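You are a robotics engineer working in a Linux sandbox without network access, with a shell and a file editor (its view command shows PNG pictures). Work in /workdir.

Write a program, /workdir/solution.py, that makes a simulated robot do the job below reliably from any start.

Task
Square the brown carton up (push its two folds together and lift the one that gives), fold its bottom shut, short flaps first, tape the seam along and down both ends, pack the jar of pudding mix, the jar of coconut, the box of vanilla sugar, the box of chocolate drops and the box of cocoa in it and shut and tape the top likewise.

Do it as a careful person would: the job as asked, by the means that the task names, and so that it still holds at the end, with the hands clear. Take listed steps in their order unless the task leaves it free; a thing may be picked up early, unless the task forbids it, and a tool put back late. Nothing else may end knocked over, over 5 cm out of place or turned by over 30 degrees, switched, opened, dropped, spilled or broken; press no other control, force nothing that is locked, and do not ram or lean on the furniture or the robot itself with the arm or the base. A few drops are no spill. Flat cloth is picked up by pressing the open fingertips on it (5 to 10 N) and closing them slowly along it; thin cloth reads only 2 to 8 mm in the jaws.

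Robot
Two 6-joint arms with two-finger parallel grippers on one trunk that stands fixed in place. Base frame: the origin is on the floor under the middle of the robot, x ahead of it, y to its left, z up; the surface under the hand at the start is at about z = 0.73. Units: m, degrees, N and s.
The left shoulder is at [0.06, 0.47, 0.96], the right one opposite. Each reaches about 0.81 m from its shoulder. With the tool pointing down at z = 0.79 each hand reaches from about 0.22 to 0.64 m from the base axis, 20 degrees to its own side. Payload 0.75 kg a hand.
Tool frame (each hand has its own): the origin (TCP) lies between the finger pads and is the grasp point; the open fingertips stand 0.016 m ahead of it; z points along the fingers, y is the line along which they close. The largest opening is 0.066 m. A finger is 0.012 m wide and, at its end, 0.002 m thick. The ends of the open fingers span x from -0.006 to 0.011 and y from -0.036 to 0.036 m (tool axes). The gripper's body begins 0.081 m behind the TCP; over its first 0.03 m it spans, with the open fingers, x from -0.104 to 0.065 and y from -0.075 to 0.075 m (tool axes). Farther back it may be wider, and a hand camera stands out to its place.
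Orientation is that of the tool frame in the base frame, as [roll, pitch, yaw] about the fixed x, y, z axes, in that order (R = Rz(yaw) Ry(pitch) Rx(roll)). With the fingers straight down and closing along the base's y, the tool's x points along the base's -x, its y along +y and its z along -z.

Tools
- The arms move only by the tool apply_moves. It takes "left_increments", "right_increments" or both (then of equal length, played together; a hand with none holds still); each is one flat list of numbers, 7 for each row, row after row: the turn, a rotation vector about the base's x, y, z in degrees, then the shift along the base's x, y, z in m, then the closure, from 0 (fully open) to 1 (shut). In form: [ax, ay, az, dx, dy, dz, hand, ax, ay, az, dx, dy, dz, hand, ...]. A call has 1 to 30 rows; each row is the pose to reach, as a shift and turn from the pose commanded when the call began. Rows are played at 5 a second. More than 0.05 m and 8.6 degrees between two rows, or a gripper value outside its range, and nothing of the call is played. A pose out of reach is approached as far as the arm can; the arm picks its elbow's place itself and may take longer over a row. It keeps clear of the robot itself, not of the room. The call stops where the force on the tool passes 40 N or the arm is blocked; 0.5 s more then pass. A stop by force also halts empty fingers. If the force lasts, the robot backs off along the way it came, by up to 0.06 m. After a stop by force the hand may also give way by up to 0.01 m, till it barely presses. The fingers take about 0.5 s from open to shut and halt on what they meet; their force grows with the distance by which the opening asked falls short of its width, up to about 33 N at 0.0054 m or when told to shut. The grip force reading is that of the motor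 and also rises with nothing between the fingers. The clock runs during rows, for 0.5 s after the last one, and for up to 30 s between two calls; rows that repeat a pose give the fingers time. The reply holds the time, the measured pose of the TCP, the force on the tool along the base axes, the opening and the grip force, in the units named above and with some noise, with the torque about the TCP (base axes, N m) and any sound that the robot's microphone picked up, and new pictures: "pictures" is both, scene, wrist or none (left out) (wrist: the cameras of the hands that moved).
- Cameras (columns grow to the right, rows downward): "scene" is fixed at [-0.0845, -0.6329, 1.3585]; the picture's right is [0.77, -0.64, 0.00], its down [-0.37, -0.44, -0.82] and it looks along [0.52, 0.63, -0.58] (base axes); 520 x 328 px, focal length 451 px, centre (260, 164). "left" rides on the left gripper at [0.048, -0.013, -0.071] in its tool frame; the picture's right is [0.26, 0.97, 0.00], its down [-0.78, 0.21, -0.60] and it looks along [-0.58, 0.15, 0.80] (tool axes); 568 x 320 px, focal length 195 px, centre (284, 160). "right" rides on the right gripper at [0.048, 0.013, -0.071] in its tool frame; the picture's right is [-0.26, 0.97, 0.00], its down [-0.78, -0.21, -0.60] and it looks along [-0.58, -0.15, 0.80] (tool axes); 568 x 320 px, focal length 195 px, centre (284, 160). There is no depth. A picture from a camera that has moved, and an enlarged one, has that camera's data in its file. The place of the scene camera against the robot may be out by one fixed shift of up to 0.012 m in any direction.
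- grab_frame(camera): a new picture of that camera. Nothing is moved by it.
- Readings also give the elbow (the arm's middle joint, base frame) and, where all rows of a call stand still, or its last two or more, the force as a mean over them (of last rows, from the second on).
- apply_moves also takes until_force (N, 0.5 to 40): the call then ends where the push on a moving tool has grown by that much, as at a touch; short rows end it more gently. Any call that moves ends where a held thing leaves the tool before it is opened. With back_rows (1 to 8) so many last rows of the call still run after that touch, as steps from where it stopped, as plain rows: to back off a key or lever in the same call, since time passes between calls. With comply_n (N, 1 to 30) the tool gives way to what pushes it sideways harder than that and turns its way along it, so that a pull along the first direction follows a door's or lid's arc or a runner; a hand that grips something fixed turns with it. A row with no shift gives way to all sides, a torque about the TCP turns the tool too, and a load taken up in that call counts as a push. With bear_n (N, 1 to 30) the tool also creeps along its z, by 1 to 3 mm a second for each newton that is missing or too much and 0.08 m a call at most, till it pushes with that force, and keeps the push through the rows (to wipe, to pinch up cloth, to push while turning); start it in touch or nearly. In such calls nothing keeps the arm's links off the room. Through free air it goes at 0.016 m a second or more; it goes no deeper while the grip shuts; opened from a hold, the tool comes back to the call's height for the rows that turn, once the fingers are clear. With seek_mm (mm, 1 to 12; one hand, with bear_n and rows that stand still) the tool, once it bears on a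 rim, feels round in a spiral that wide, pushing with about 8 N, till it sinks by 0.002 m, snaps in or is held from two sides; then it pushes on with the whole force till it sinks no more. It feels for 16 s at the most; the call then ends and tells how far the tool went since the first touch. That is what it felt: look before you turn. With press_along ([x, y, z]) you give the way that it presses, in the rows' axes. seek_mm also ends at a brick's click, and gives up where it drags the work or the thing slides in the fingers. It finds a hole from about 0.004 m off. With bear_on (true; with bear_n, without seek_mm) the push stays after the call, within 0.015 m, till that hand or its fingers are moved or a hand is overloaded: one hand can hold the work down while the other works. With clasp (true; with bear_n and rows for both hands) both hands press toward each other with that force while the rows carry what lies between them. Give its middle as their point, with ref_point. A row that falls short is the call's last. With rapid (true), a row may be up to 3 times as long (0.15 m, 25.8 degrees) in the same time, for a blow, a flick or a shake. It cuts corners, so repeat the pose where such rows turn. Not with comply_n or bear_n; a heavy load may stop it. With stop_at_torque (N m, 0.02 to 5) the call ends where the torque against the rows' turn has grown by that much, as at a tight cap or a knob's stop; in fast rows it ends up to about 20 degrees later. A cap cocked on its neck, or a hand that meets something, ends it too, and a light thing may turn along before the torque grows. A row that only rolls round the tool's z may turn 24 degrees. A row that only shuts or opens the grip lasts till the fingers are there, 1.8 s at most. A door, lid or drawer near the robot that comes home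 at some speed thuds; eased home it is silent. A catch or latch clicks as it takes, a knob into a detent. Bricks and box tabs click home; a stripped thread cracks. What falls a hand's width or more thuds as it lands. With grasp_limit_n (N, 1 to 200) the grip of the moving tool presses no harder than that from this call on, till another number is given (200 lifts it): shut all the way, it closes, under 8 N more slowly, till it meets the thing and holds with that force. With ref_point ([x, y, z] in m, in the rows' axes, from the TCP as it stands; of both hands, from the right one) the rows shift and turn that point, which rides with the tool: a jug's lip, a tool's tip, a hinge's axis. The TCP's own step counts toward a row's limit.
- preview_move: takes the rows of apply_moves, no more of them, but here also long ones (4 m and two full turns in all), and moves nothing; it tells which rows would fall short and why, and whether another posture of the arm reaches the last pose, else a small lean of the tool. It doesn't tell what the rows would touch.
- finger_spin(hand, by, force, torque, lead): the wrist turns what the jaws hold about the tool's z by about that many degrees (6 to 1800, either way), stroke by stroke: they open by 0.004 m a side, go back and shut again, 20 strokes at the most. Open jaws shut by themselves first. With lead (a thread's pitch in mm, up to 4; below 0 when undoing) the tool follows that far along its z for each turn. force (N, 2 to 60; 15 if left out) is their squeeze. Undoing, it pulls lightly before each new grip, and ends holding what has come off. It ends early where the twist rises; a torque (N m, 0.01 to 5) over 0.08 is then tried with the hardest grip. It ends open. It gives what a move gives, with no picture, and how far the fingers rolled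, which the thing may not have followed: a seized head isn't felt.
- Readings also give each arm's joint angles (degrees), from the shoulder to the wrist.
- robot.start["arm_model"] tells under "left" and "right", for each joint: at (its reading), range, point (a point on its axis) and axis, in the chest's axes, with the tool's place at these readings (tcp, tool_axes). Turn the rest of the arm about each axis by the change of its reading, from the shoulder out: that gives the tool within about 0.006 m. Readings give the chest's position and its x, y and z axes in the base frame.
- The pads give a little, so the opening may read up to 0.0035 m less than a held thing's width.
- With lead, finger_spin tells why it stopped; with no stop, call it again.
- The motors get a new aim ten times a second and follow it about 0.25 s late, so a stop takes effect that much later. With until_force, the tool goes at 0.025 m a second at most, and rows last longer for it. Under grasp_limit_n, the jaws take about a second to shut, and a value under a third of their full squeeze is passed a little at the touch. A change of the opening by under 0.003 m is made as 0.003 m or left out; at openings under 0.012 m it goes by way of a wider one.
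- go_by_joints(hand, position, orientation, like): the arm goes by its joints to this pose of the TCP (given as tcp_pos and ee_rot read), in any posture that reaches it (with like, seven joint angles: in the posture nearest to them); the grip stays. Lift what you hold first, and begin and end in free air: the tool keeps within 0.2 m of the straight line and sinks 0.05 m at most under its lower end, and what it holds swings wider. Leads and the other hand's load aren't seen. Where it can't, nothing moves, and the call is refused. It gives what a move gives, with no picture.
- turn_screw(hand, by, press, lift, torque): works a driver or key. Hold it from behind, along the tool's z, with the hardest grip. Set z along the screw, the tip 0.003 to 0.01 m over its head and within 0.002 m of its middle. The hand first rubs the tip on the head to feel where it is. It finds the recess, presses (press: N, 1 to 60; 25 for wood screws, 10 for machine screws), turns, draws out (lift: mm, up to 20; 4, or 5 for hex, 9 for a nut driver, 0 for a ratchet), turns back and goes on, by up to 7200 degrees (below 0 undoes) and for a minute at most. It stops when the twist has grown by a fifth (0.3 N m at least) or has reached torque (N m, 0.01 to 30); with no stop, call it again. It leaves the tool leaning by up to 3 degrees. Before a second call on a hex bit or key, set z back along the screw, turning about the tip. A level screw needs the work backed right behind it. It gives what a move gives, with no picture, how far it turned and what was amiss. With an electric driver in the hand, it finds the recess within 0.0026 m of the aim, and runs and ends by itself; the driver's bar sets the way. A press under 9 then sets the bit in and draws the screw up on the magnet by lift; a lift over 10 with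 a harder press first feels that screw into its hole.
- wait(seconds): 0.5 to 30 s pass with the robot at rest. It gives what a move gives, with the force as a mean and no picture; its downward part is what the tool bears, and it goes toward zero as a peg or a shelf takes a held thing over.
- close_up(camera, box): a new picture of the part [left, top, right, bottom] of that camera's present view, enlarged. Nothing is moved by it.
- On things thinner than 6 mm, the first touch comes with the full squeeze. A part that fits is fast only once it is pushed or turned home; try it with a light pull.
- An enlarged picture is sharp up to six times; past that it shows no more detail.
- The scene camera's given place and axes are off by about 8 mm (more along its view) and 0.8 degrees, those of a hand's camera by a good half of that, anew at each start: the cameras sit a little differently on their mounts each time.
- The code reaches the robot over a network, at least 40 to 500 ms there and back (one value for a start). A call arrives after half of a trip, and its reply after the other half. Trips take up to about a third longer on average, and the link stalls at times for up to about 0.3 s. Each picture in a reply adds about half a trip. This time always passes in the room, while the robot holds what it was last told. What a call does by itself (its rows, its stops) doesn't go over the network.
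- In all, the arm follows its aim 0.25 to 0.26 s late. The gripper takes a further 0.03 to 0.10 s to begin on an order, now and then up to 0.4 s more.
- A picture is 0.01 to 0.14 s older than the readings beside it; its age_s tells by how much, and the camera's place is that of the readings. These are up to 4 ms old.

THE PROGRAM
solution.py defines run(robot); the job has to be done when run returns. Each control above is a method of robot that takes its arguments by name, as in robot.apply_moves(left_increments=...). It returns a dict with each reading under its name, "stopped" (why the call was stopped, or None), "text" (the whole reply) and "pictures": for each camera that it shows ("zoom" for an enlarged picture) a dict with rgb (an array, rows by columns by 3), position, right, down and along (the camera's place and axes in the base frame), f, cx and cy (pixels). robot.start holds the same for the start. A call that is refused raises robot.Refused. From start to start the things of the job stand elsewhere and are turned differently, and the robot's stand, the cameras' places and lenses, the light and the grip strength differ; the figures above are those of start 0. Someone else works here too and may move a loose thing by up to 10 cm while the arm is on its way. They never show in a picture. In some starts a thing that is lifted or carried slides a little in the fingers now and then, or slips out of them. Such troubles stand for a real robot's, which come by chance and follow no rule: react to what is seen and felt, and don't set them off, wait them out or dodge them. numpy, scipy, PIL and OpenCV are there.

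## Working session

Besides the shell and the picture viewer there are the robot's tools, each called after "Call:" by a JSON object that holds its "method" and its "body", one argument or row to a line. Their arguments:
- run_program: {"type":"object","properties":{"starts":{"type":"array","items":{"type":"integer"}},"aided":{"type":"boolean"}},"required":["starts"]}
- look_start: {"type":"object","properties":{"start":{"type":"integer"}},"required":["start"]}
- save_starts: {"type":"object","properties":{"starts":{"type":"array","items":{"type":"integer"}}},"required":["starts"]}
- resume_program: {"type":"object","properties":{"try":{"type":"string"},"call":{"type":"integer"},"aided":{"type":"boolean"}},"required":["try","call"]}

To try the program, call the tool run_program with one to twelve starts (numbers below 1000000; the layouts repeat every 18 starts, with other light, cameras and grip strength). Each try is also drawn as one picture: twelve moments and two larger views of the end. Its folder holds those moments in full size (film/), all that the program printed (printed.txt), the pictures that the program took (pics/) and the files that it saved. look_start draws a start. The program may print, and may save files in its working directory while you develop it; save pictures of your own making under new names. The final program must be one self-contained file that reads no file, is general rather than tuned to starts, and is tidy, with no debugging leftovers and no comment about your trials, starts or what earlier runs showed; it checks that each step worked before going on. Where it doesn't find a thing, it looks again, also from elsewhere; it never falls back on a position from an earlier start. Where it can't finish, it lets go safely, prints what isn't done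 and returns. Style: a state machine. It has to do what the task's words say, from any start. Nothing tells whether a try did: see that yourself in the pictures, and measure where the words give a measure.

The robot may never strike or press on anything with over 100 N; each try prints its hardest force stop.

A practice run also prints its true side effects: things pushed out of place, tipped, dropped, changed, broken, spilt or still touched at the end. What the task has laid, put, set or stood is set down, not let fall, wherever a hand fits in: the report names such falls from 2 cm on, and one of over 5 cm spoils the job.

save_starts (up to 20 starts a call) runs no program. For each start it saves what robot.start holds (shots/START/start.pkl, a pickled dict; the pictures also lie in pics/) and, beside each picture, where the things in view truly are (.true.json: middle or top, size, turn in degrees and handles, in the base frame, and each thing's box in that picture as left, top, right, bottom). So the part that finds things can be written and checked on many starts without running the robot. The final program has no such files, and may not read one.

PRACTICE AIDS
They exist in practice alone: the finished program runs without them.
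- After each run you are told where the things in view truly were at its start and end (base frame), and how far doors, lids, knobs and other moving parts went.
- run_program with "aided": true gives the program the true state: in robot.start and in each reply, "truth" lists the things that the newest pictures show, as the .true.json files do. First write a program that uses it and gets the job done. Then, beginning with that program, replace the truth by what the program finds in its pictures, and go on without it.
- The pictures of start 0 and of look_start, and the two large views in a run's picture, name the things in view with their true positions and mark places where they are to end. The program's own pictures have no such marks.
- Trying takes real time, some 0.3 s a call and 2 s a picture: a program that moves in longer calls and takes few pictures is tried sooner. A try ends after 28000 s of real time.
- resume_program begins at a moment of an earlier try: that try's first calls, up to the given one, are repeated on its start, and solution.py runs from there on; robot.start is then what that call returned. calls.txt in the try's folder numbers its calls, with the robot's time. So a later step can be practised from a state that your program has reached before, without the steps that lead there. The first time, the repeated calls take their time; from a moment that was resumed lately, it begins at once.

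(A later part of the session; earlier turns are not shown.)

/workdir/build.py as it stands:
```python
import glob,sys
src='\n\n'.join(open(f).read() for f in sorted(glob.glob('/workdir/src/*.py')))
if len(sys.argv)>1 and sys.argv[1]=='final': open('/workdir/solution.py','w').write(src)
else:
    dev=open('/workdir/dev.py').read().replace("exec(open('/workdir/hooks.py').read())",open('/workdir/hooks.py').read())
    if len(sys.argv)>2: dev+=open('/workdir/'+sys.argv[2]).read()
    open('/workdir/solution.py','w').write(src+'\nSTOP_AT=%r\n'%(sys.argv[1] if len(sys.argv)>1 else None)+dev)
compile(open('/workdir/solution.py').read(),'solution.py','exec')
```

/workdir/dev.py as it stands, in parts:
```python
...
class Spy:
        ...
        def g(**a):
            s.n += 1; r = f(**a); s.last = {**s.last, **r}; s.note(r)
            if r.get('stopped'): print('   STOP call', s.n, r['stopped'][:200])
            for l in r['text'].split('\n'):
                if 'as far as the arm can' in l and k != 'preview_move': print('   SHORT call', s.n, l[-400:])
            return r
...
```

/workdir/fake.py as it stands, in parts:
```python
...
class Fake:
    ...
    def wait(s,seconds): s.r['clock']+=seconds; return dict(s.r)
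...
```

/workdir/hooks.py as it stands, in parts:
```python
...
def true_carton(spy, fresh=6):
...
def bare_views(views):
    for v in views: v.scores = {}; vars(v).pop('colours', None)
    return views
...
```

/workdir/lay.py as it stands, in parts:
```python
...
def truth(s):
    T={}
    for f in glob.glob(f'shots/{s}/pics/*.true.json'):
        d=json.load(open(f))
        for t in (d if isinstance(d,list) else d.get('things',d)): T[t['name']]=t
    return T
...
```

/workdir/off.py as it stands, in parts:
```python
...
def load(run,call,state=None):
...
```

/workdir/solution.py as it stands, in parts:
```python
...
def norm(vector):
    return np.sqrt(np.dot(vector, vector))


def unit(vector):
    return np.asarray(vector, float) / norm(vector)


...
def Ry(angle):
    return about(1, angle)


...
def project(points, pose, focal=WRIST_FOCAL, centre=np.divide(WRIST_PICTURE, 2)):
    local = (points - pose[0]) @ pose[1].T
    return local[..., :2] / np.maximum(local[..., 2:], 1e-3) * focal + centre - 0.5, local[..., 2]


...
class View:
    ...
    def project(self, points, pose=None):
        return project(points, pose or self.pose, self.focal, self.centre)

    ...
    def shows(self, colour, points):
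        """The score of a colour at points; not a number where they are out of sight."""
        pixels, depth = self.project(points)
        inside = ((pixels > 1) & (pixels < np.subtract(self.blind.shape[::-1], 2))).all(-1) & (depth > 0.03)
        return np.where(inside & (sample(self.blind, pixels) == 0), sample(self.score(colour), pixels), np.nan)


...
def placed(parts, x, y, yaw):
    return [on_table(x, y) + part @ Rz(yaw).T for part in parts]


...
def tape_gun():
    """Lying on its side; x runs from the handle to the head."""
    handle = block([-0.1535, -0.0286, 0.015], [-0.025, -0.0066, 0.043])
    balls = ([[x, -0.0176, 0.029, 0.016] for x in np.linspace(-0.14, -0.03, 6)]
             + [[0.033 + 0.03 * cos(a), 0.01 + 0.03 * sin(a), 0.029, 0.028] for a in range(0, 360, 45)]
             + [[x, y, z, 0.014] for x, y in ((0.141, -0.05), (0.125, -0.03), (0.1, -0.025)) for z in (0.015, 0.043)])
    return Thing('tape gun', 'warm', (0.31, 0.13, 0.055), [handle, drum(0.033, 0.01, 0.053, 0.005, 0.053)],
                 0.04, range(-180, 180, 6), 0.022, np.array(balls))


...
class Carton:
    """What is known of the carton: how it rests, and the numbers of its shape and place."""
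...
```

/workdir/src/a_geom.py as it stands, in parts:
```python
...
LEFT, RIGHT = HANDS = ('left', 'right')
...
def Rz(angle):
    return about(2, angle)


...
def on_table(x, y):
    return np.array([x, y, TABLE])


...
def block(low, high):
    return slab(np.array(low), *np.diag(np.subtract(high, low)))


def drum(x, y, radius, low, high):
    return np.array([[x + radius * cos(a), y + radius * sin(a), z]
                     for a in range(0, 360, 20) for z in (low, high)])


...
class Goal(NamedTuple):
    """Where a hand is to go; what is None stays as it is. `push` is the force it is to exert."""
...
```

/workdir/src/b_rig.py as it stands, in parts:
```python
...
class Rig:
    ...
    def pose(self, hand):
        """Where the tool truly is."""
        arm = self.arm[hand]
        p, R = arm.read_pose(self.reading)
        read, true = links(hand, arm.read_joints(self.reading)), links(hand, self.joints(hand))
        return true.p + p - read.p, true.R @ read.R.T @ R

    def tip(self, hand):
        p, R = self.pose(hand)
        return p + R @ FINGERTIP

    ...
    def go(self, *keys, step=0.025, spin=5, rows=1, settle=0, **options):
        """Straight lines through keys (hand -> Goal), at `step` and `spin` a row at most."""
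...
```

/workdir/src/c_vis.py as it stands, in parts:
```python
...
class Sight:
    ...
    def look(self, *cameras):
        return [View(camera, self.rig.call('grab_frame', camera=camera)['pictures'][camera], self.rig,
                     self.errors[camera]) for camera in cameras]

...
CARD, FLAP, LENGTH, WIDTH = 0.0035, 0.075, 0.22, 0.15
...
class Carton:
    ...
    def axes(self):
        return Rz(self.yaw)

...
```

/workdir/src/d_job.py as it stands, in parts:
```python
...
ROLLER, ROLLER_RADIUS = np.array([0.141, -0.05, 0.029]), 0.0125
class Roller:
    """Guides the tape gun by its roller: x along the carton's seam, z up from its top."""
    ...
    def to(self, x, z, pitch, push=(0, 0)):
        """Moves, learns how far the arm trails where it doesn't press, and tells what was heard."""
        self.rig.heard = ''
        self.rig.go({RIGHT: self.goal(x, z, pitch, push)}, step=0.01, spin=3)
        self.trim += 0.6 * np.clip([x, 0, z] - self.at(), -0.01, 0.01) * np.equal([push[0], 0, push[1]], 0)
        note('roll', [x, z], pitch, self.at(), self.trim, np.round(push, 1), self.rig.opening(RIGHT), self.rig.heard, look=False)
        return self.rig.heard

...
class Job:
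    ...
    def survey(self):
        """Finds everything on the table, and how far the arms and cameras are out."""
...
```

View /workdir/m.png

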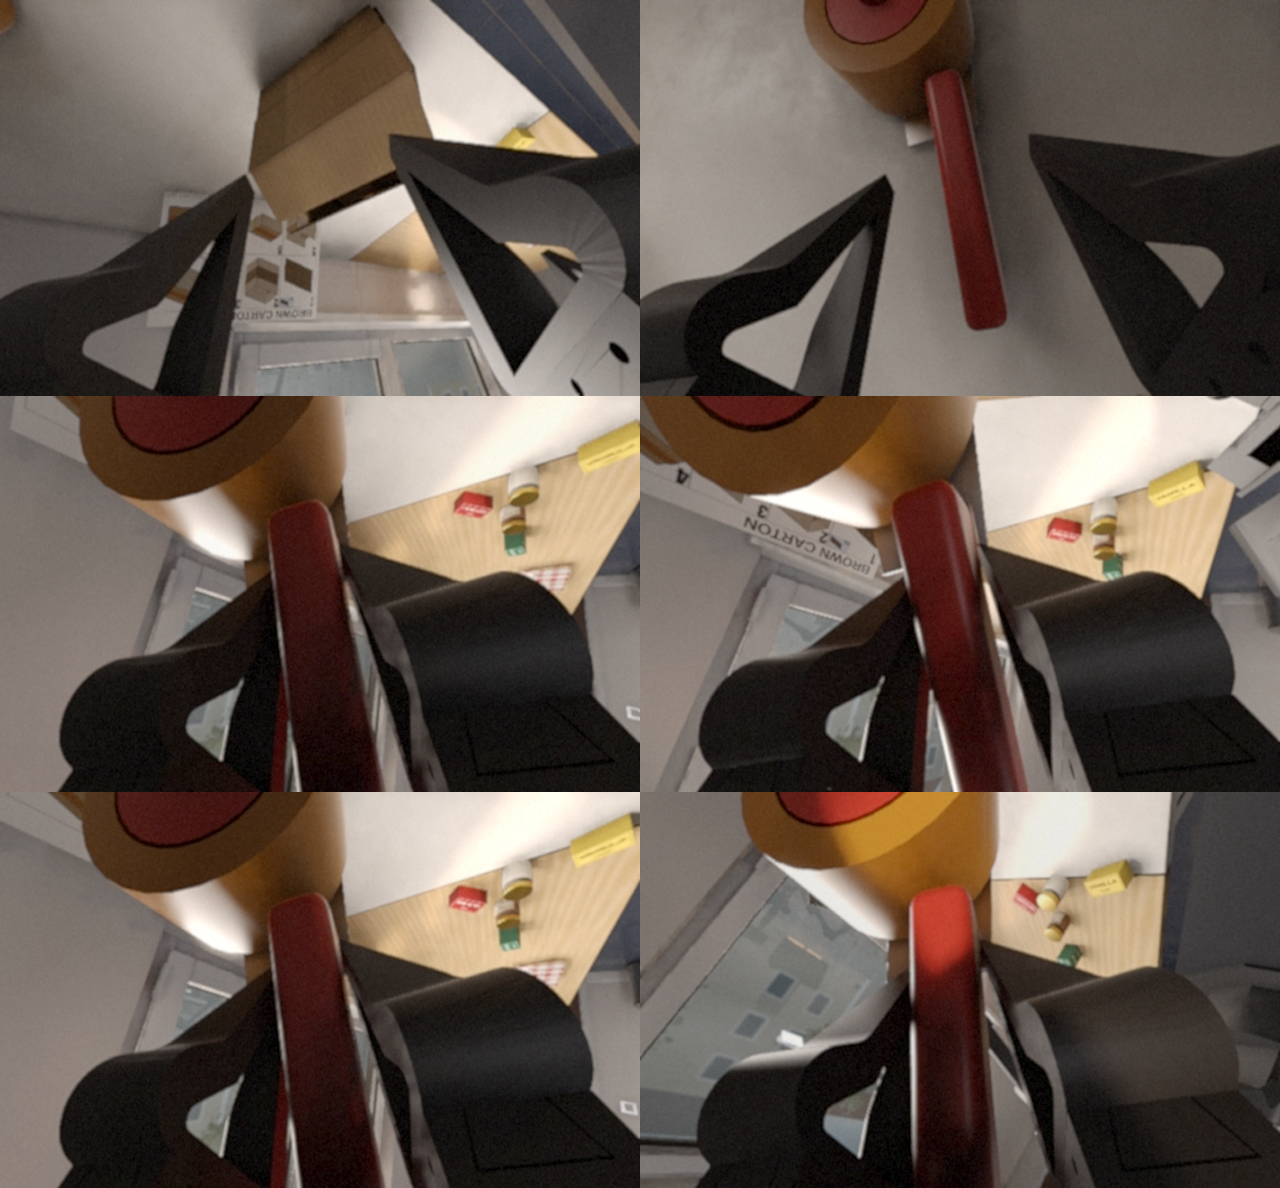

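```bash
cd /workdir && python - <<'E'
import pickle,solution
v=pickle.load(open('runs/082_start31/survey.pkl','rb'))
t=v[3]
print(list(t))
print(t['red tape gun'])
E
sed -n 71,150p runs/082_start31/log.txt | cut -c1-200; cat runs/082_start31/printed.txt | head -20
```

```text
['brown carton', 'jar of pudding mix', 'brown carton inside', 'jar of coconut', 'box of vanilla sugar', 'box of chocolate drops', 'box of cocoa', 'brown carton back wall', 'brown carton back top flap', 'brown carton front top flap', 'brown carton back bottom flap', 'brown carton left top flap', 'brown carton left wall', 'brown carton front bottom flap', 'brown carton left bottom flap', 'red tape gun']
{'name': 'red tape gun', 'centre': [0.446, -0.644, 0.759], 'size': [0.307, 0.125, 0.058], 'yaw': -1.0, 'tilt': 0, 'foot_top_z': [0.73, 0.788], 'handles': [[0.352, -0.66, 0.759]], 'at': 39}
== hold_shut call 274 t 497 real 771 cpu 17
   held #279 | bB=90.3 fB=90.3 lB=90.0 rB=90.0 w=87.5 at [  0.413  -0.152 149.782   0.084] | lag [-2. -1.  5.] [ 0.  0. -6.] F 22 18
   flat #279 7.1 |  | lag [-2. -1.  5.] [ 0.  0. -6.] F 22 18
   gun off (gun axes) [-1.5 -4.7  7.5] -40.0 87 model -31 89 fresh 0
== tape call 281 t 513 real 808 cpu 17
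     #282 [-146  20] 70 [-143  3  8] [-2 -2 6] [0 0] 21.7 
     #283 [-136 -50] 70 [-134  -0 -51] [-3 -2 7] [0 0] 21.7 
     #285 [-126 -50] 70 [-110  -2 -51] [-3 -1 7] [13 0] 22.3 
     #286 [-126 -34] 70 [-102  -0 -42] [-3 -1 12] [13 0] 22.5 
     #287 [-126 -18] 70 [-100  -2 -23] [-3 1 15] [13 0] 22.5 heard: rip
     #288 [-126  -4] 70 [-99 -1 -6] [-3 1 16] [13 0] 22.5 
     #290 [-136 -50] 70 [-135  5 -41] [-4 -2 11] [0 0] 21.9 heard: snap
     #292 [-126 -50] 70 [-101  -0 -52] [-4 -1 12] [15 0] 22.8 
     #293 [-126 -34] 70 [-97 -1 -38] [-4 -1 15] [15 0] 22.8 
     #294 [-126 -18] 70 [-96 -2 -20] [-4 0 16] [15 0] 22.8 heard: rip
     #295 [-126  -4] 70 [-95 -3 -4] [-4 2 16] [15 0] 22.8 
     #297 [-136 -50] 70 [-135  5 -41] [-5 -1 11] [0 0] 21.9 heard: snap
     #299 [-126 -50] 70 [-98 -2 -52] [-5 0 12] [17 0] 23.1 
     #300 [-126 -34] 70 [-94 -0 -39] [-5 0 15] [17 0] 22.9 
     #301 [-126 -18] 70 [-93 -2 -20] [-5 2 16] [17 0] 22.9 
     #302 [-126  -4] 70 [-92 -1 -6] [-5 2 17] [17 0] 22.9 
     #304 [-132  0] 70 [-133  5  10] [-4 -1 11] [0 0] 21.7 
     #305 [-129  26] 70 [-131  1  30] [-3 -1 9] [0 0] 21.7 
     #306 [-105  22] 70 [-106  1  21] [-3 -2 10] [0 0] 21.7 
     #307 [-105  10] 70 [-107  8  6] [-2 -7 10] [ 0 -8] 21.7 
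     #308 [-85 10] 70 [-98  9  0] [ 4 -12 10] [ 0 -8] 22.2 
     #309 [-65 10] 70 [-87  8  0] [ 10 -17 10] [ 0 -8] 23.1 
     #310 [-45 10] 70 [-70  1  8] [ 16 -17 10] [ 0 -8] 25.3 
   STOP call 311 stopped in row 3 (left hand): the force on the tool passed its limit at 40 N (the readings are from after the stop); the commanded pose is now the measured one
tape: stopped in row 3 (left hand): the force on the tool passed its limit at 40 N (the readings are from after the stop); the commanded pose is now the measured one
   gun off (gun axes) [ 1.1 -3.7 22.8] -79.0 66 model -36 88 fresh 0
== recover call 313 t 549 real 900 cpu 17
== stow_gun call 320 t 559 real 921 cpu 17
== judge_tape call 328 t 578 real 961 cpu 17
   measured #333 bottom up q 0.86/1 [ 0.413 -0.147] [151.   2.  86.  85.  54.  55.] err [ 7.7 -0.4  0.2] bB=53.3 bT=-0.5 fB=53.2 fT=1.4 lB=88.8 rB=88.8 w=87.4
   share #333 0.0 |  | lag [2. 2. 1.] [-1.  0. -1.] F 13 7
== fetch_gun call 334 t 588 real 975 cpu 18
   measured #338 bottom up q 0.86/1 [ 0.413 -0.147] [151.   2.  86.  85.  54.  55.] err [ 7.2 -0.2  0.3] bB=53.3 bT=-0.5 fB=53.2 fT=1.4 lB=88.8 rB=88.8 w=87.4
   sees #342 tape gun True q 0.65/6 moved [ 9. -5.  0.] err [ 6. -2.] -0.8 tilt 0
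   grip #346 21.9 [0.3 0.  1.2] |  | lag [-0.  2.  1.] [ 1. -0. -1.] F 12 10
== hold_shut call 348 t 606 real 1000 cpu 18
   held #354 | bB=90.3 fB=90.3 fT=1.2 lB=90.0 rB=90.0 w=87.4 at [  0.405  -0.147 150.808   0.039] | lag [-2.  0.  5.] [ 2.  2. -4.] F 24 16
   flat #354 7.0 |  | lag [-2.  0.  5.] [ 2.  2. -4.] F 24 16
   gun off (gun axes) [-0.2 -5.7  6.4] -38.0 87 model -31 89 fresh 0
== tape call 356 t 623 real 1026 cpu 18
     #357 [-146  20] 70 [-141  2  9] [-3 -1 6] [0 0] 21.7 
     #358 [-136 -50] 70 [-133  3 -51] [-5 -3 7] [0 0] 21.7 
     #360 [-126 -50] 70 [-101  -4 -56] [-5 -1 10] [13 0] 22.1 
     #361 [-126 -34] 70 [-97 -2 -41] [-5 0 14] [13 0] 22.1 heard: rip
     #362 [-126 -18] 70 [-96 -0 -20] [-5 1 16] [13 0] 22.1 
     #363 [-126  -4] 70 [-96 -1 -6] [-5 1 17] [13 0] 22.1 heard: rip
     #365 [-132  0] 70 [-132  5  9] [-5 -1 11] [0 0] 21.7 
     #366 [-129  26] 70 [-130  2  30] [-4 -2 9] [0 0] 21.7 
     #367 [-105  22] 70 [-105  0  20] [-4 -2 10] [0 0] 21.7 
     #368 [-105  10] 70 [-102  6  4] [-6 -6 10] [ 0 -8] 21.7 
     #369 [-85 10] 70 [-99  8  1] [ 0 -11 10] [ 0 -8] 22.1 
     #370 [-65 10] 70 [-77  1 10] [ 6 -11 10] [ 0 -8] 22.3 
     #371 [-45 10] 70 [-39 -7 12] [ 2 -8 10] [ 0 -8] 22.9 heard: rip
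     #372 [-25 10] 70 [-22 -3 12] [ 0 -6 10] [ 0 -8] 22.9 
   begun #373 | bB=90.3 bT=1.1 fB=90.3 lB=90.0 rB=90.0 w=87.4 at [  0.389  -0.134 151.553   0.023] | lag [0. 1. 5.] [-0. -1. -8.] F 20 16
     #375 [-2 10] 65 [ 2 -2 12] [-2 -5 10] [ 0 -8] 22.8 
     #376 [20 10] 65 [19 3 12] [-1 -7 10] [ 0 -8] 22.6 
     #377 [42 10] 65 [43 -2 13] [-2 -6 10] [ 0 -8] 22.5 
     #378 [64 10] 65 [65 0 12] [-3 -6 10] [ 0 -8] 22.5 heard: snap
     #379 [86 10] 65 [83 -1 12] [-1 -5 10] [ 0 -8] 22.5 
     #380 [108 10] 65 [108 -2 12] [-1 -4 10] [ 0 -8] 22.5 
     #383 [112 24] 60 [115 -2 28] [-2 -3 8] [0 0] 21.7 
     #384 [138 20] 30 [138 -0 21] [-2 -3 7] [0 0] 21.7 
     #385 [134 -8] 30 [128 -5 10] [1 0 1] [0 0] 22.1 heard: rip
     #386 [152 20] 30 [155  3 13] [-1 -1 5] [0 0] 21.7 
     #387 [148 -8] 30 [149  0 -11] [-2 -1 7] [0 0] 21.7 
     #388 [122 -8] 30 [121  4 -8] [-2 -4 7] [-8 0] 22.9 heard: rip
     #389 [122 -24] 30 [120  3 -21] [-2 -5 5] [-8 0] 22.9 heard: rip
     #390 [122 -40] 30 [121  2 -39] [-2 -7 4] [-8 0] 22.9 
     #391 [122 -56] 30 [121 -0 -56] [-2 -6 4] [-8 0] 22.9 
     #392 [122 -60] 52 [124 -6 -53] [-2 -3 -0] [-8 0] 22.9 
     #393 [151 -50] 45 [152 -1 -56] [-3 -2 4] [0 0] 22.9 
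     #394 [156 80] 45 [158  0 74] [-4 -2 7] [0 0] 22.9 heard: snap
   taped #396 [2 1 2] | bB=90.3 bT=1.0 fB=90.2 lB=90.0 rB=90.0 w=87.5 at [  0.404  -0.142 155.787   0.032] | lag [-1. -1.  1.] [-3.  2. -8.] F 8 11
tape: the tape has not taken everywhere
```

```bash
cd /workdir && cat off.py ed.py; sed -n 1,267p src/a_geom.py | grep -nE "^def |^class |^[A-Z_, ]+ = " | cut -c1-170; ls runs/082_start*/s*.pkl | tr '\n' ' '
```

```text
"""load a checkpoint of a run offline, with a kinematic robot: job=load('078_start12', call)"""
from fake import *
import os,re,sys,types,time
S.OFFLINE=True
def load(run,call,state=None):
    line=[l for l in open(f'runs/{run}/calls.txt') if l.split()[0]==str(call)][0]; clock=float(line.split()[1])
    want=[l for l in open(f'runs/{run}/log.txt') if l.startswith('==') and f'call {call} ' in l][0].split()
    t0=os.path.getmtime(f'runs/{run}/log.txt'); ref=pickle.load(open(f'runs/{run}/survey.pkl','rb'))[2]['left'] if os.path.exists(f'runs/{run}/survey.pkl') else None
    for f in sorted(os.listdir('ck'),key=lambda f:abs(os.path.getmtime('ck/'+f)-t0)):
        if abs(float(f.split('_')[0])*5-clock)<0.6:
            job,n,truth=pickle.load(open('ck/'+f,'rb'))
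            if n==call and (ref is None or np.allclose(ref,job.sight.errors['left'])): break
    else: raise SystemExit('no checkpoint')
    fk=Fake(0); v=np.array(f[:-3].split('_'),float)
    for h,q in zip(S.HANDS,(v[1:8],v[8:])):
        fk.q[h]=np.delete(q,2); fk.cmd[h]=job.rig.arm[h].sent; a=S.links(h,fk.q[h])
        fk.r.update({h+'_tcp_pos':a.p,h+'_ee_rot':Rotation.from_matrix(a.R).as_euler('xyz',degrees=True),h+'_joint angles':q,h+'_opening':job.rig.arm[h].width})
    spy=S.Spy(fk); spy.n=n; fresh=S.Job(spy)
    for o,nw in ((job.rig,fresh.rig),(job,fresh)):
        for k,v in vars(nw).items(): vars(o).setdefault(k,v)
    job.rig.robot=spy; job.rig.reading=dict(fk.r); S.JOB=job; job.true=truth; S.resumed(job)
    if state: job.state=state
    return job
def blind():
    S.Job.sees=lambda *a:True; S.Carton.measure=lambda *a:True; S.Job.check_hold=lambda *a:None; S.Job.check_flat=lambda *a:None
def trace(hand):
    row=S.Arm.row; T=[]
    def r(a,q):
        if a.hand==hand: T.append(q.copy())
        return row(a,q)
    S.Arm.row=r; return T
"""tiny editing helpers: from ed import *; F('d_job'); rep(a,b); between(a,b,new); W()"""
st={}
def F(n):
    if 'p' in st: W()
    st['p']=n if '.' in n else f'/workdir/src/{n}.py'; st['s']=open(st['p']).read()
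def W(): open(st.pop('p'),'w').write(st['s'])
def rep(a,b):
    assert st['s'].count(a)==1,(st['s'].count(a),a); st['s']=st['s'].replace(a,b)
def between(a,b,new):
    s=st['s']; assert s.count(a)==1,(s.count(a),a); i=s.index(a); j=s.index(b,i); st['s']=s[:i]+new+s[j:]
17:LEFT, RIGHT = HANDS = ('left', 'right')
18:OTHER = {LEFT: RIGHT, RIGHT: LEFT}
19:X, Y, Z = np.eye(3)
20:DOWN = np.diag([-1., 1, -1])
21:TABLE = 0.73
24:class Trouble(Exception):
28:class Defeat(Exception):
34:def sin(angle):
38:def cos(angle):
42:def wrap(angle, period=360):
46:def norm(vector):
50:def unit(vector):
54:def heading(vector):
58:def about(axis, angle):
66:def Rx(angle):
70:def Ry(angle):
74:def Rz(angle):
78:def turn(vector):
82:def turn_of(matrix):
86:def frame(pointing, closing):
93:def tool(azimuth, dip, roll=0):
98:def on_table(x, y):
102:CUBE = np.array(list(itertools.product((0., 1.), repeat=3)))
105:def slab(origin, a, b, c):
109:def block(low, high):
113:def drum(x, y, radius, low, high):
118:class Box(NamedTuple):
125:def standing_box(x, y, yaw, half_length, half_width, height):
129:def box_gap(balls, boxes):
136:def ball_gap(a, b):
140:def moved(balls, p, R):
146:SHOULDER = {LEFT: np.array([0.06, 0.47, 0.96]), RIGHT: np.array([0.06, -0.47, 0.96])}
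147:MIRROR = {LEFT: -1, RIGHT: 1}
148:UPPER_ARM, CRANK, FOREARM, HAND = 0.305941, 11.3099, 0.3, 0.1997
149:RANGE = np.array([[-175, 175], [-104, 70], [22, 178], [-175, 175], [-105, 126], [-175, 175]], float)
150:FLANGE = np.array([[0., 0, 1], [0, 1, 0], [-1, 0, 0]])
151:OPEN = 0.066
152:FINGERTIP = np.array([0.0025, 0, 0.016])
153:FINGER_TAPER = 0.455
156:class Links(NamedTuple):
164:def links(hand, q):
176:def jacobian(hand, arm):
182:def joints_for(hand, p, R, near=None):
203:def follow(hand, p, R, last):
217:def margin(q):
222:def easy(q):
228:def hand_balls(width_mm):
241:def arm_balls(hand, q, width):
248:class Goal(NamedTuple):
256:def tips(point, R, width=0., push=None):
261:def finger(point, R, width=OPEN, push=None):
266:def shifted(goal, shift):
runs/082_start19/s124.pkl runs/082_start19/s273.pkl runs/082_start19/s400.pkl runs/082_start19/s445.pkl runs/082_start19/s491.pkl runs/082_start19/s52.pkl runs/082_start19/s521.pkl runs/082_start19/s609.pkl runs/082_start19/survey.pkl runs/082_start21/s257.pkl runs/082_start21/s422.pkl runs/082_start21/s553.pkl runs/082_start21/survey.pkl runs/082_start24/s252.pkl runs/082_start24/s339.pkl runs/082_start24/s342.pkl runs/082_start24/s507.pkl runs/082_start24/s522.pkl runs/082_start24/s659.pkl runs/082_start24/survey.pkl runs/082_start25/s266.pkl runs/082_start25/s360.pkl runs/082_start25/s454.pkl runs/082_start25/s596.pkl runs/082_start25/s619.pkl runs/082_start25/s640.pkl runs/082_start25/s661.pkl runs/082_start25/s749.pkl runs/082_start25/s828.pkl runs/082_start25/survey.pkl runs/082_start27/s269.pkl runs/082_start27/s434.pkl runs/082_start27/s456.pkl runs/082_start27/s459.pkl runs/082_start27/s571.pkl runs/082_start27/s574.pkl runs/082_start27/survey.pkl runs/082_start28/s254.pkl runs/082_start28/s346.pkl runs/082_start28/s348.pkl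 runs/082_start28/s48.pkl runs/082_start28/survey.pkl runs/082_start29/s247.pkl runs/082_start29/s428.pkl runs/082_start29/s558.pkl runs/082_start29/s67.pkl runs/082_start29/survey.pkl runs/082_start30/s122.pkl runs/082_start30/s124.pkl runs/082_start30/s276.pkl runs/082_start30/s365.pkl runs/082_start30/s368.pkl runs/082_start30/s49.pkl runs/082_start30/s537.pkl runs/082_start30/s580.pkl runs/082_start30/s668.pkl runs/082_start30/survey.pkl runs/082_start31/s269.pkl runs/082_start31/s342.pkl runs/082_start31/s425.pkl runs/082_start31/s48.pkl runs/082_start31/s520.pkl runs/082_start31/survey.pkl runs/082_start32/s129.pkl runs/082_start32/s279.pkl runs/082_start32/s452.pkl runs/082_start32/s498.pkl runs/082_start32/s589.pkl runs/082_start32/s97.pkl runs/082_start32/survey.pkl runs/082_start34/s245.pkl runs/082_start34/s52.pkl runs/082_start34/s564.pkl runs/082_start34/survey.pkl runs/082_start35/s292.pkl runs/082_start35/s458.pkl runs/082_start35/s49.pkl runs/082_start35/s534.pkl runs/082_start35/s539.pkl runs/082_start35/s667.pkl runs/082_start35/s67.pkl runs/082_start35/s97.pkl runs/082_start35/survey.pkl 
```

```bash
cd /workdir && cat > exp.py <<'E'

SHOTS = []
def snap(job, roller, tag):
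    rig, spy = job.rig, job.rig.robot
    views = job.sight.look('right', 'left', 'scene'); t = true_carton(spy, 3); g = spy.truth['red tape gun']
    SHOTS.append((tag, bare_views(views), rig.pose(RIGHT), job.carton, t, dict(g), dict(rig.reading, pictures=None, truth=None)))
    pickle.dump(SHOTS, open('gun.pkl', 'wb'))
    A = Rz(t[2]); o = on_table(*t[:2]) + Z * (job.carton.hinge + CARD / 2)
    print('  ', tag, 'carton', ((t[:2] - job.carton.numbers[:2]) @ A[:2, :2] * 1000).round(1), t[2:].round(1), 'gun', ((np.array(g['centre']) - o) @ A * 1000).round(), g['yaw'], g['tilt'],
          'F', (np.array(rig.reading['right_wrist_force']) @ A).round(), 'Tq', (np.array(rig.reading['right_torque']) @ A).round(2), 'L', (np.array(rig.reading['left_wrist_force']) @ A).round(), ((rig.tip(LEFT) - o) @ A * 1000).round())
def experiment(job):
    rig, carton = job.rig, job.carton
    roller, t, end = Roller(rig, carton), carton.axes[:, 0], LENGTH / 2 + CARD + ROLLER_RADIUS
    roller.to(-end - 0.02, 0.02, 70)
    roller.to(-end - 0.01, -0.04, 70); snap(job, roller, 'free')
    rig.go({LEFT: Goal(push=-t * 3 - Z * 16)})
    for force in (1, 4, 7, 10, 13, 16, 19):
        roller.to(-end, -0.04, 70, (force, 0)); rig.wait(0.6); print('     ', rig.heard); snap(job, roller, f'F{force}')
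    roller.to(-end - 0.01, -0.04, 70); snap(job, roller, 'off')
    job.state = None
E
python build.py None exp.py
```

```text
(no output)
```

Call:
{"method": "resume_program", "body": {
  "try": "082_start31",
  "call": 281,
  "aided": true
}}

```text
start 31: the program ran to its end; ended at 539 s after 46 calls; force stops 0; side effects: carton back bottom is still touched; carton front bottom is still touched; tape gun is still touched; picture: runs/083_start31/film.png
truly, at the start (base frame, m): brown carton middle [0.357, -0.221, 0.732], turned -65.0 degrees; jar of pudding mix middle [0.447, 0.21, 0.763], turned 8.0 degrees; brown carton inside top [0.316, -0.24, 0.808], turned -65.0 degrees; jar of coconut middle [0.365, 0.203, 0.763], turned 172.0 degrees; box of vanilla sugar middle [0.324, -0.023, 0.748], turned 168.0 degrees; box of chocolate drops middle [0.446, 0.015, 0.749], turned 99.0 degrees; box of cocoa middle [0.564, 0.204, 0.761], turned -123.0 degrees; brown carton back wall middle [0.42, -0.357, 0.741], turned to 178.0 degrees (shut 90.0, open 0.0); brown carton back top flap middle [0.501, -0.32, 0.741], turned to 0.0 degrees (shut 90.0, open 0.0); brown carton front top flap middle [0.437, -0.184, 0.732], turned to 0.0 degrees (shut 90.0, open 0.0); brown carton back bottom flap middle [0.339, -0.395, 0.741], turned to 0.0 degrees (shut 90.0, open 0.0); brown carton left top flap middle [0.419, -0.154, 0.738], turned to 0.0 degrees (shut 90.0, open 0.0); brown carton left wall middle [0.342, -0.189, 0.738], turned to 2.0 degrees (shut 90.0, open 0.0); brown carton front bottom flap middle [0.276, -0.259, 0.732], turned to 0.0 degrees (shut 90.0, open 0.0); brown carton left bottom flap middle [0.265, -0.225, 0.738], turned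 to 0.0 degrees (shut 90.0, open 0.0); red tape gun middle [0.446, -0.644, 0.759], turned -1.0 degrees
truly, at the end (base frame, m): brown carton middle [0.363, -0.211, 0.856], turned -30.0 degrees; jar of pudding mix middle [0.46, 0.443, 0.763], turned 37.0 degrees; brown carton inside top [0.401, -0.144, 0.901], turned -30.0 degrees; jar of coconut middle [0.441, 0.323, 0.763], turned -169.0 degrees; box of vanilla sugar middle [0.321, 0.303, 0.748], turned -162.0 degrees; box of chocolate drops middle [0.542, 0.363, 0.749], turned 136.0 degrees; box of cocoa middle [0.459, 0.584, 0.761], turned -80.0 degrees; brown carton left bottom flap middle [0.339, -0.11, 0.903], turned to 90.0 degrees (shut 90.0, open 0.0); red tape gun middle [0.528, -0.228, 1.025], turned -41.0 degrees; brown carton left wall middle [0.307, -0.09, 0.856], turned to 87.4 degrees (shut 90.0, open 0.0); brown carton front bottom flap middle [0.382, -0.177, 0.907], turned to 90.3 degrees (shut 90.0, open 0.0); brown carton back bottom flap middle [0.426, -0.114, 0.907], turned to 90.3 degrees (shut 90.0, open 0.0); brown carton back wall middle [0.445, -0.081, 0.856], turned to 92.6 degrees (shut 90.0, open 0.0); brown carton left top flap middle [0.307, -0.09, 0.771], turned to -0.3 degrees (shut 90.0, open 0.0); brown carton right bottom flap middle [0.469, -0.181, 0.903], turned to 90.0 degrees (shut 90.0, open 0.0); brown carton front top flap middle [0.363, -0.211, 0.768], turned to 0.1 degrees (shut 90.0, open 0.0)
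truly, parts that move: brown carton back wall turns from 90 (shut) to 0 (open) degrees: 178 at the start, 45 to 178 on the way, 92.6 at the end; brown carton back top flap turns from 90 (shut) to 0 (open) degrees: 0 at the start, 0 to 3.8 on the way, 1.1 at the end; brown carton front top flap turns from 90 (shut) to 0 (open) degrees: 0 at the start, -2.6 to 1.8 on the way, 0.1 at the end; brown carton back bottom flap turns from 90 (shut) to 0 (open) degrees: 0 at the start, -11 to 90.5 on the way, 90.3 at the end; brown carton left top flap turns from 90 (shut) to 0 (open) degrees: 0 at the start, -0.4 to 0 on the way, -0.3 at the end; brown carton left wall turns from 90 (shut) to 0 (open) degrees: 2 at the start, 2 to 135 on the way, 87.4 at the end; brown carton front bottom flap turns from 90 (shut) to 0 (open) degrees: 0 at the start, -4.1 to 90.4 on the way, 90.3 at the end; brown carton left bottom flap turns from 90 (shut) to 0 (open) degrees: 0 at the start, -10.2 to 131.9 on the way, 90 at the end
```

```bash
cd /workdir && cat runs/083_start31/log.txt | cut -c1-220; cat > t54.py <<'E'
import pickle,sys
from solution import *
import solution as S
sh=pickle.load(open(sys.argv[1],'rb')); idx=list(map(int,sys.argv[2:]))
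rows=[]
for i in idx:
    ims=[cv2.resize(v.rgb,(520,300)) for v in sh[i][1]]
    rows.append(np.hstack(ims))
cv2.imwrite('m.png',(255*(np.vstack(rows)[...,::-1]/255.)**0.7).astype(np.uint8))
E
python t54.py runs/083_start31/gun.pkl 0 3 5 8
```

```text
checkpoint distance [ 0.   10.98] clock 513.0
     #282 [-146  20] 70 [-143  3  9] [-2 -2 6] [0 0] 21.7 
     #283 [-136 -40] 70 [-133  -1 -41] [-4 -1 7] [0 0] 21.7 
   free carton [6.7 0.7] [149.8   0. ] gun [-136.    3.  108.] -40.0 87 F [-4. -6.  2.] Tq [ 0.31 -0.32  0.02] L [-2.  1. 22.] [79.  2.  5.]
     #288 [-126 -40] 70 [-128  1 -45] [-4 -2 9] [1 0] 21.7 
      
   F1 carton [6.7 0.8] [149.8   0.1] gun [-129.    4.  105.] -41.0 86 F [-12. -15.  -2.] Tq [ 0.16 -0.04  0.03] L [-9.  8. 22.] [76. -0.  5.]
     #293 [-126 -40] 70 [-124  2 -41] [-4 -3 10] [4 0] 21.7 
      
   F4 carton [9.6 0.7] [149.9   1.2] gun [-130.    6.  109.] -42.0 86 F [ -3.   1. -10.] Tq [-0.2   0.6  -0.03] L [-6.  7. 22.] [74. -0.  6.]
     #298 [-126 -40] 70 [-120  0 -40] [-4 -4 9] [7 0] 21.9 
      
   F7 carton [10.2 -0.5] [150.1   1.3] gun [-130.    6.  110.] -42.0 87 F [-2.  7. -4.] Tq [ 0.42  0.63 -0.02] L [-5.  6. 22.] [73.  1.  6.]
     #303 [-126 -40] 70 [-115  -2 -40] [-4 -2 9] [10 0] 22.1 
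      
   F10 carton [10.9 -1.7] [150.4   1.4] gun [-128.    7.  110.] -41.0 88 F [-1. 11. -5.] Tq [-0.08  1.15  0.05] L [-4.  4. 22.] [72.  1.  6.]
     #308 [-126 -40] 70 [-104  -2 -45] [-4 -1 12] [13 0] 22.3 
      
   F13 carton [17.9 -0.8] [150.5   0.1] gun [-130.    8.  104.] -43.0 87 F [-14. -12.   0.] Tq [0.15 1.04 0.05] L [ 1. -0. 20.] [66.  0.  5.]
     #313 [-126 -40] 70 [-97 -2 -44] [-4 -0 15] [16 0] 22.6 
      
   F16 carton [19.4 -1.1] [150.5   0.7] gun [-128.    9.  106.] -43.0 87 F [ -9.  -3. -11.] Tq [-0.19  1.33  0.26] L [ 1. -0. 20.] [64.  1.  6.]
     #318 [-126 -40] 70 [-92 -2 -41] [-4 1 16] [19 0] 22.9 
      
   F19 carton [22.1 -0.3] [150.1   1.8] gun [-129.    7.  110.] -43.0 87 F [-10.  -4.  -8.] Tq [0.03 1.58 0.31] L [ 1. -0. 21.] [61.  0.  6.]
     #323 [-136 -40] 70 [-133  5 -31] [-6 -2 10] [0 0] 21.9 
   off carton [18.1 -0.2] [150.2   0.1] gun [-149.   11.  117.] -41.0 86 F [ 8. 13. -7.] Tq [-0.12 -0.24 -0.03] L [ 0.  0. 20.] [66.  0.  5.]
== END None call 327 t 539 real 105 cpu 2
```

View /workdir/m.png

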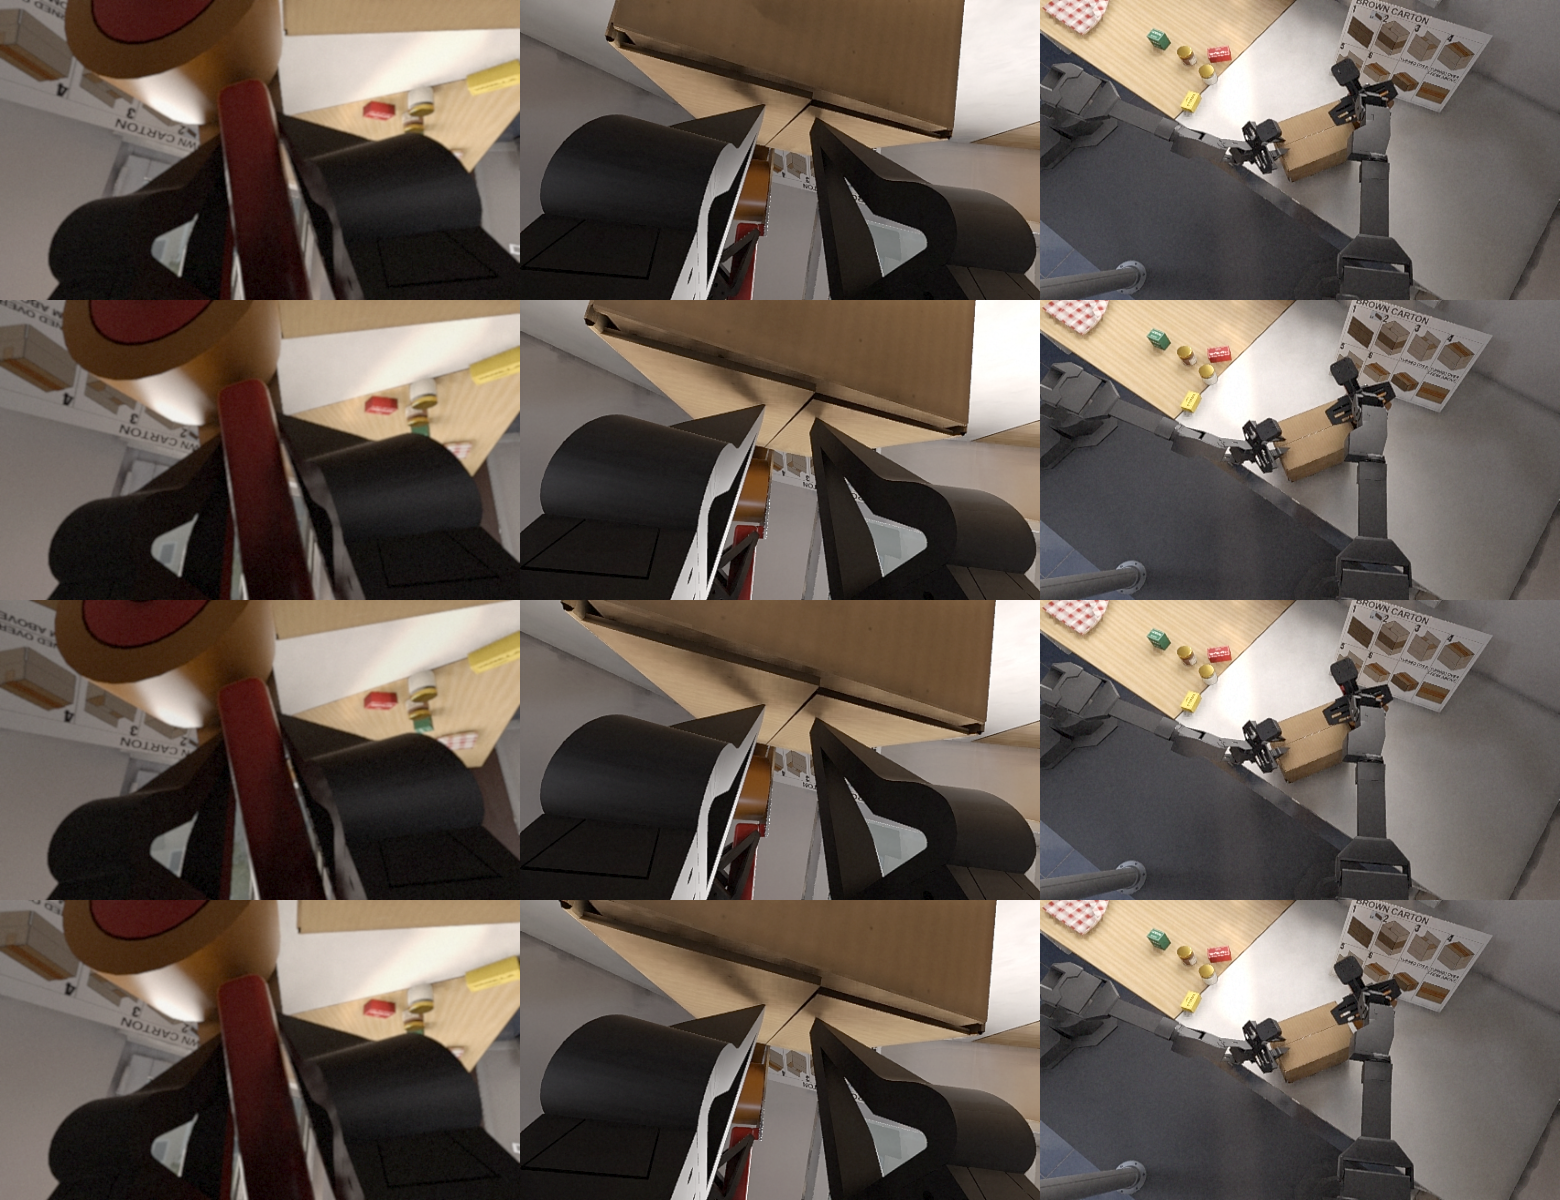

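```bash
cd /workdir && cat > t55.py <<'E'
"""best rectified view of both end walls and the top for each measurement of a run's start"""
import pickle,sys,glob,re,numpy as np
from solution import *
rows=[]
for d in sys.argv[1:]:
    fs=sorted(glob.glob(f'runs/{d}/m*.pkl'),key=lambda f:int(re.findall(r'm(\d+)\.pkl',f)[0]))
    best={}
    for f in fs:
        views,rest,was,spread,fit_=pickle.load(open(f,'rb')); c=Carton(rest,fit_.x)
        if rest not in ('upright','on its side'): continue
        u,n=np.meshgrid(np.linspace(0.11,-0.005,115),np.linspace(-0.06,0.06,120),indexing='ij'); e=LENGTH/2+CARD
        for sg in (-1,1):
            P=np.dstack([0*u+sg*e,n,u]); N=X*sg
            if rest=='on its side': P=(P-Z*0.0525)@Ry(90)+Z*0.1135; N=N@Ry(90)
            P=c.origin+P@c.axes.T; N=c.axes@N
            for v in views:
                uv,dd=v.project(P); uv=uv.astype(np.float32); w=v.pose[0]-P.mean((0,1))
                vis=np.isfinite(v.shows('brown',P[::5,::5])).mean()
                m=unit(w)@N/norm(w)*v.focal/195*vis**3
                stage='side' if rest=='on its side' else 'end' if f in fs[-1:] else 'up'
                if m>best.get((stage,sg),(0.15,))[0]:
                    im=cv2.remap(v.rgb,uv,None,cv2.INTER_LINEAR); im=np.clip(im*(120/np.median(im)),0,255).astype(np.uint8)
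                    cv2.putText(im,f'{d[-2:]} {stage} {sg} {v.camera[0]}',(2,10),0,0.35,(255,255,255)); best[stage,sg]=m,im
    rows.append(np.hstack([best.get(k,(0,np.zeros((115,120,3),np.uint8)))[1] for k in (('side',-1),('side',1),('up',-1),('up',1),('end',1))]))
if len(rows)%2: rows.append(rows[0]*0)
cv2.imwrite('m.png',np.vstack([np.hstack(rows[i:i+2]) for i in range(0,len(rows),2)])[...,::-1])
E
python t55.py 082_start{19,21,24,25,27,29,30,32,34,35}
```

```text
(no output)
```

View /workdir/m.png

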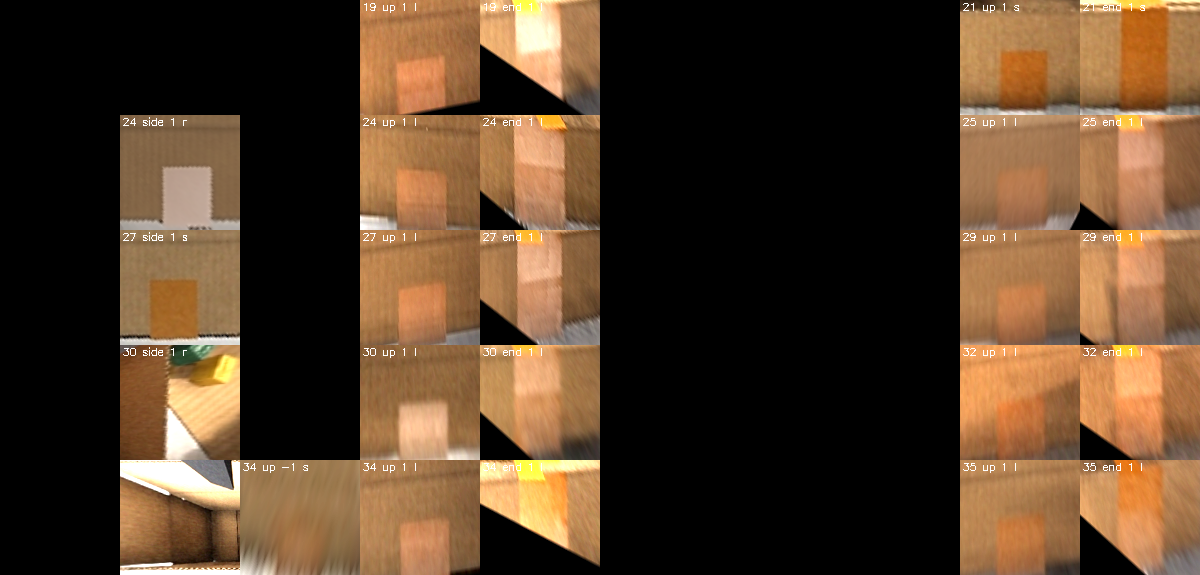

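```bash
cd /workdir && cat > t56.py <<'E'
import pickle,sys
from solution import *
ims=[]
for f in sys.argv[1:]:
    views,thing,was=pickle.load(open(f,'rb')); v=views[0]; print(thing.name,thing.place,v.camera,v.pose[0])
    im=cv2.resize(v.rgb,None,fx=3,fy=3,interpolation=cv2.INTER_CUBIC); im=(255*(im/255.)**0.7).astype(np.uint8)
    parts=[block([-0.1535,-0.0286,0.015],[-0.025,-0.0066,0.043]),drum(0.033,0.01,0.053,0.005,0.053),drum(0.033,0.01,0.038,0.054,0.0541)]
    for p in placed(parts,*thing.place):
        for u in v.project(p)[0]: cv2.circle(im,tuple(np.round(u*3+1).astype(int).tolist()),2,(0,255,0),-1)
    ims.append(im[:900,500:1200])
cv2.imwrite('m.png',np.hstack(ims)[...,::-1])
E
python t56.py runs/082_start31/s269.pkl runs/082_start21/s257.pkl; sed -n 108,118p src/a_geom.py
```

```text
tape gun [ 0.454 -0.644 -0.969] right [ 0.335 -0.676  0.889]
tape gun [ 0.458 -0.583 -8.909] right [ 0.338 -0.596  0.88 ]

def block(low, high):
    return slab(np.array(low), *np.diag(np.subtract(high, low)))


def drum(x, y, radius, low, high):
    return np.array([[x + radius * cos(a), y + radius * sin(a), z]
                     for a in range(0, 360, 20) for z in (low, high)])


class Box(NamedTuple):
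```

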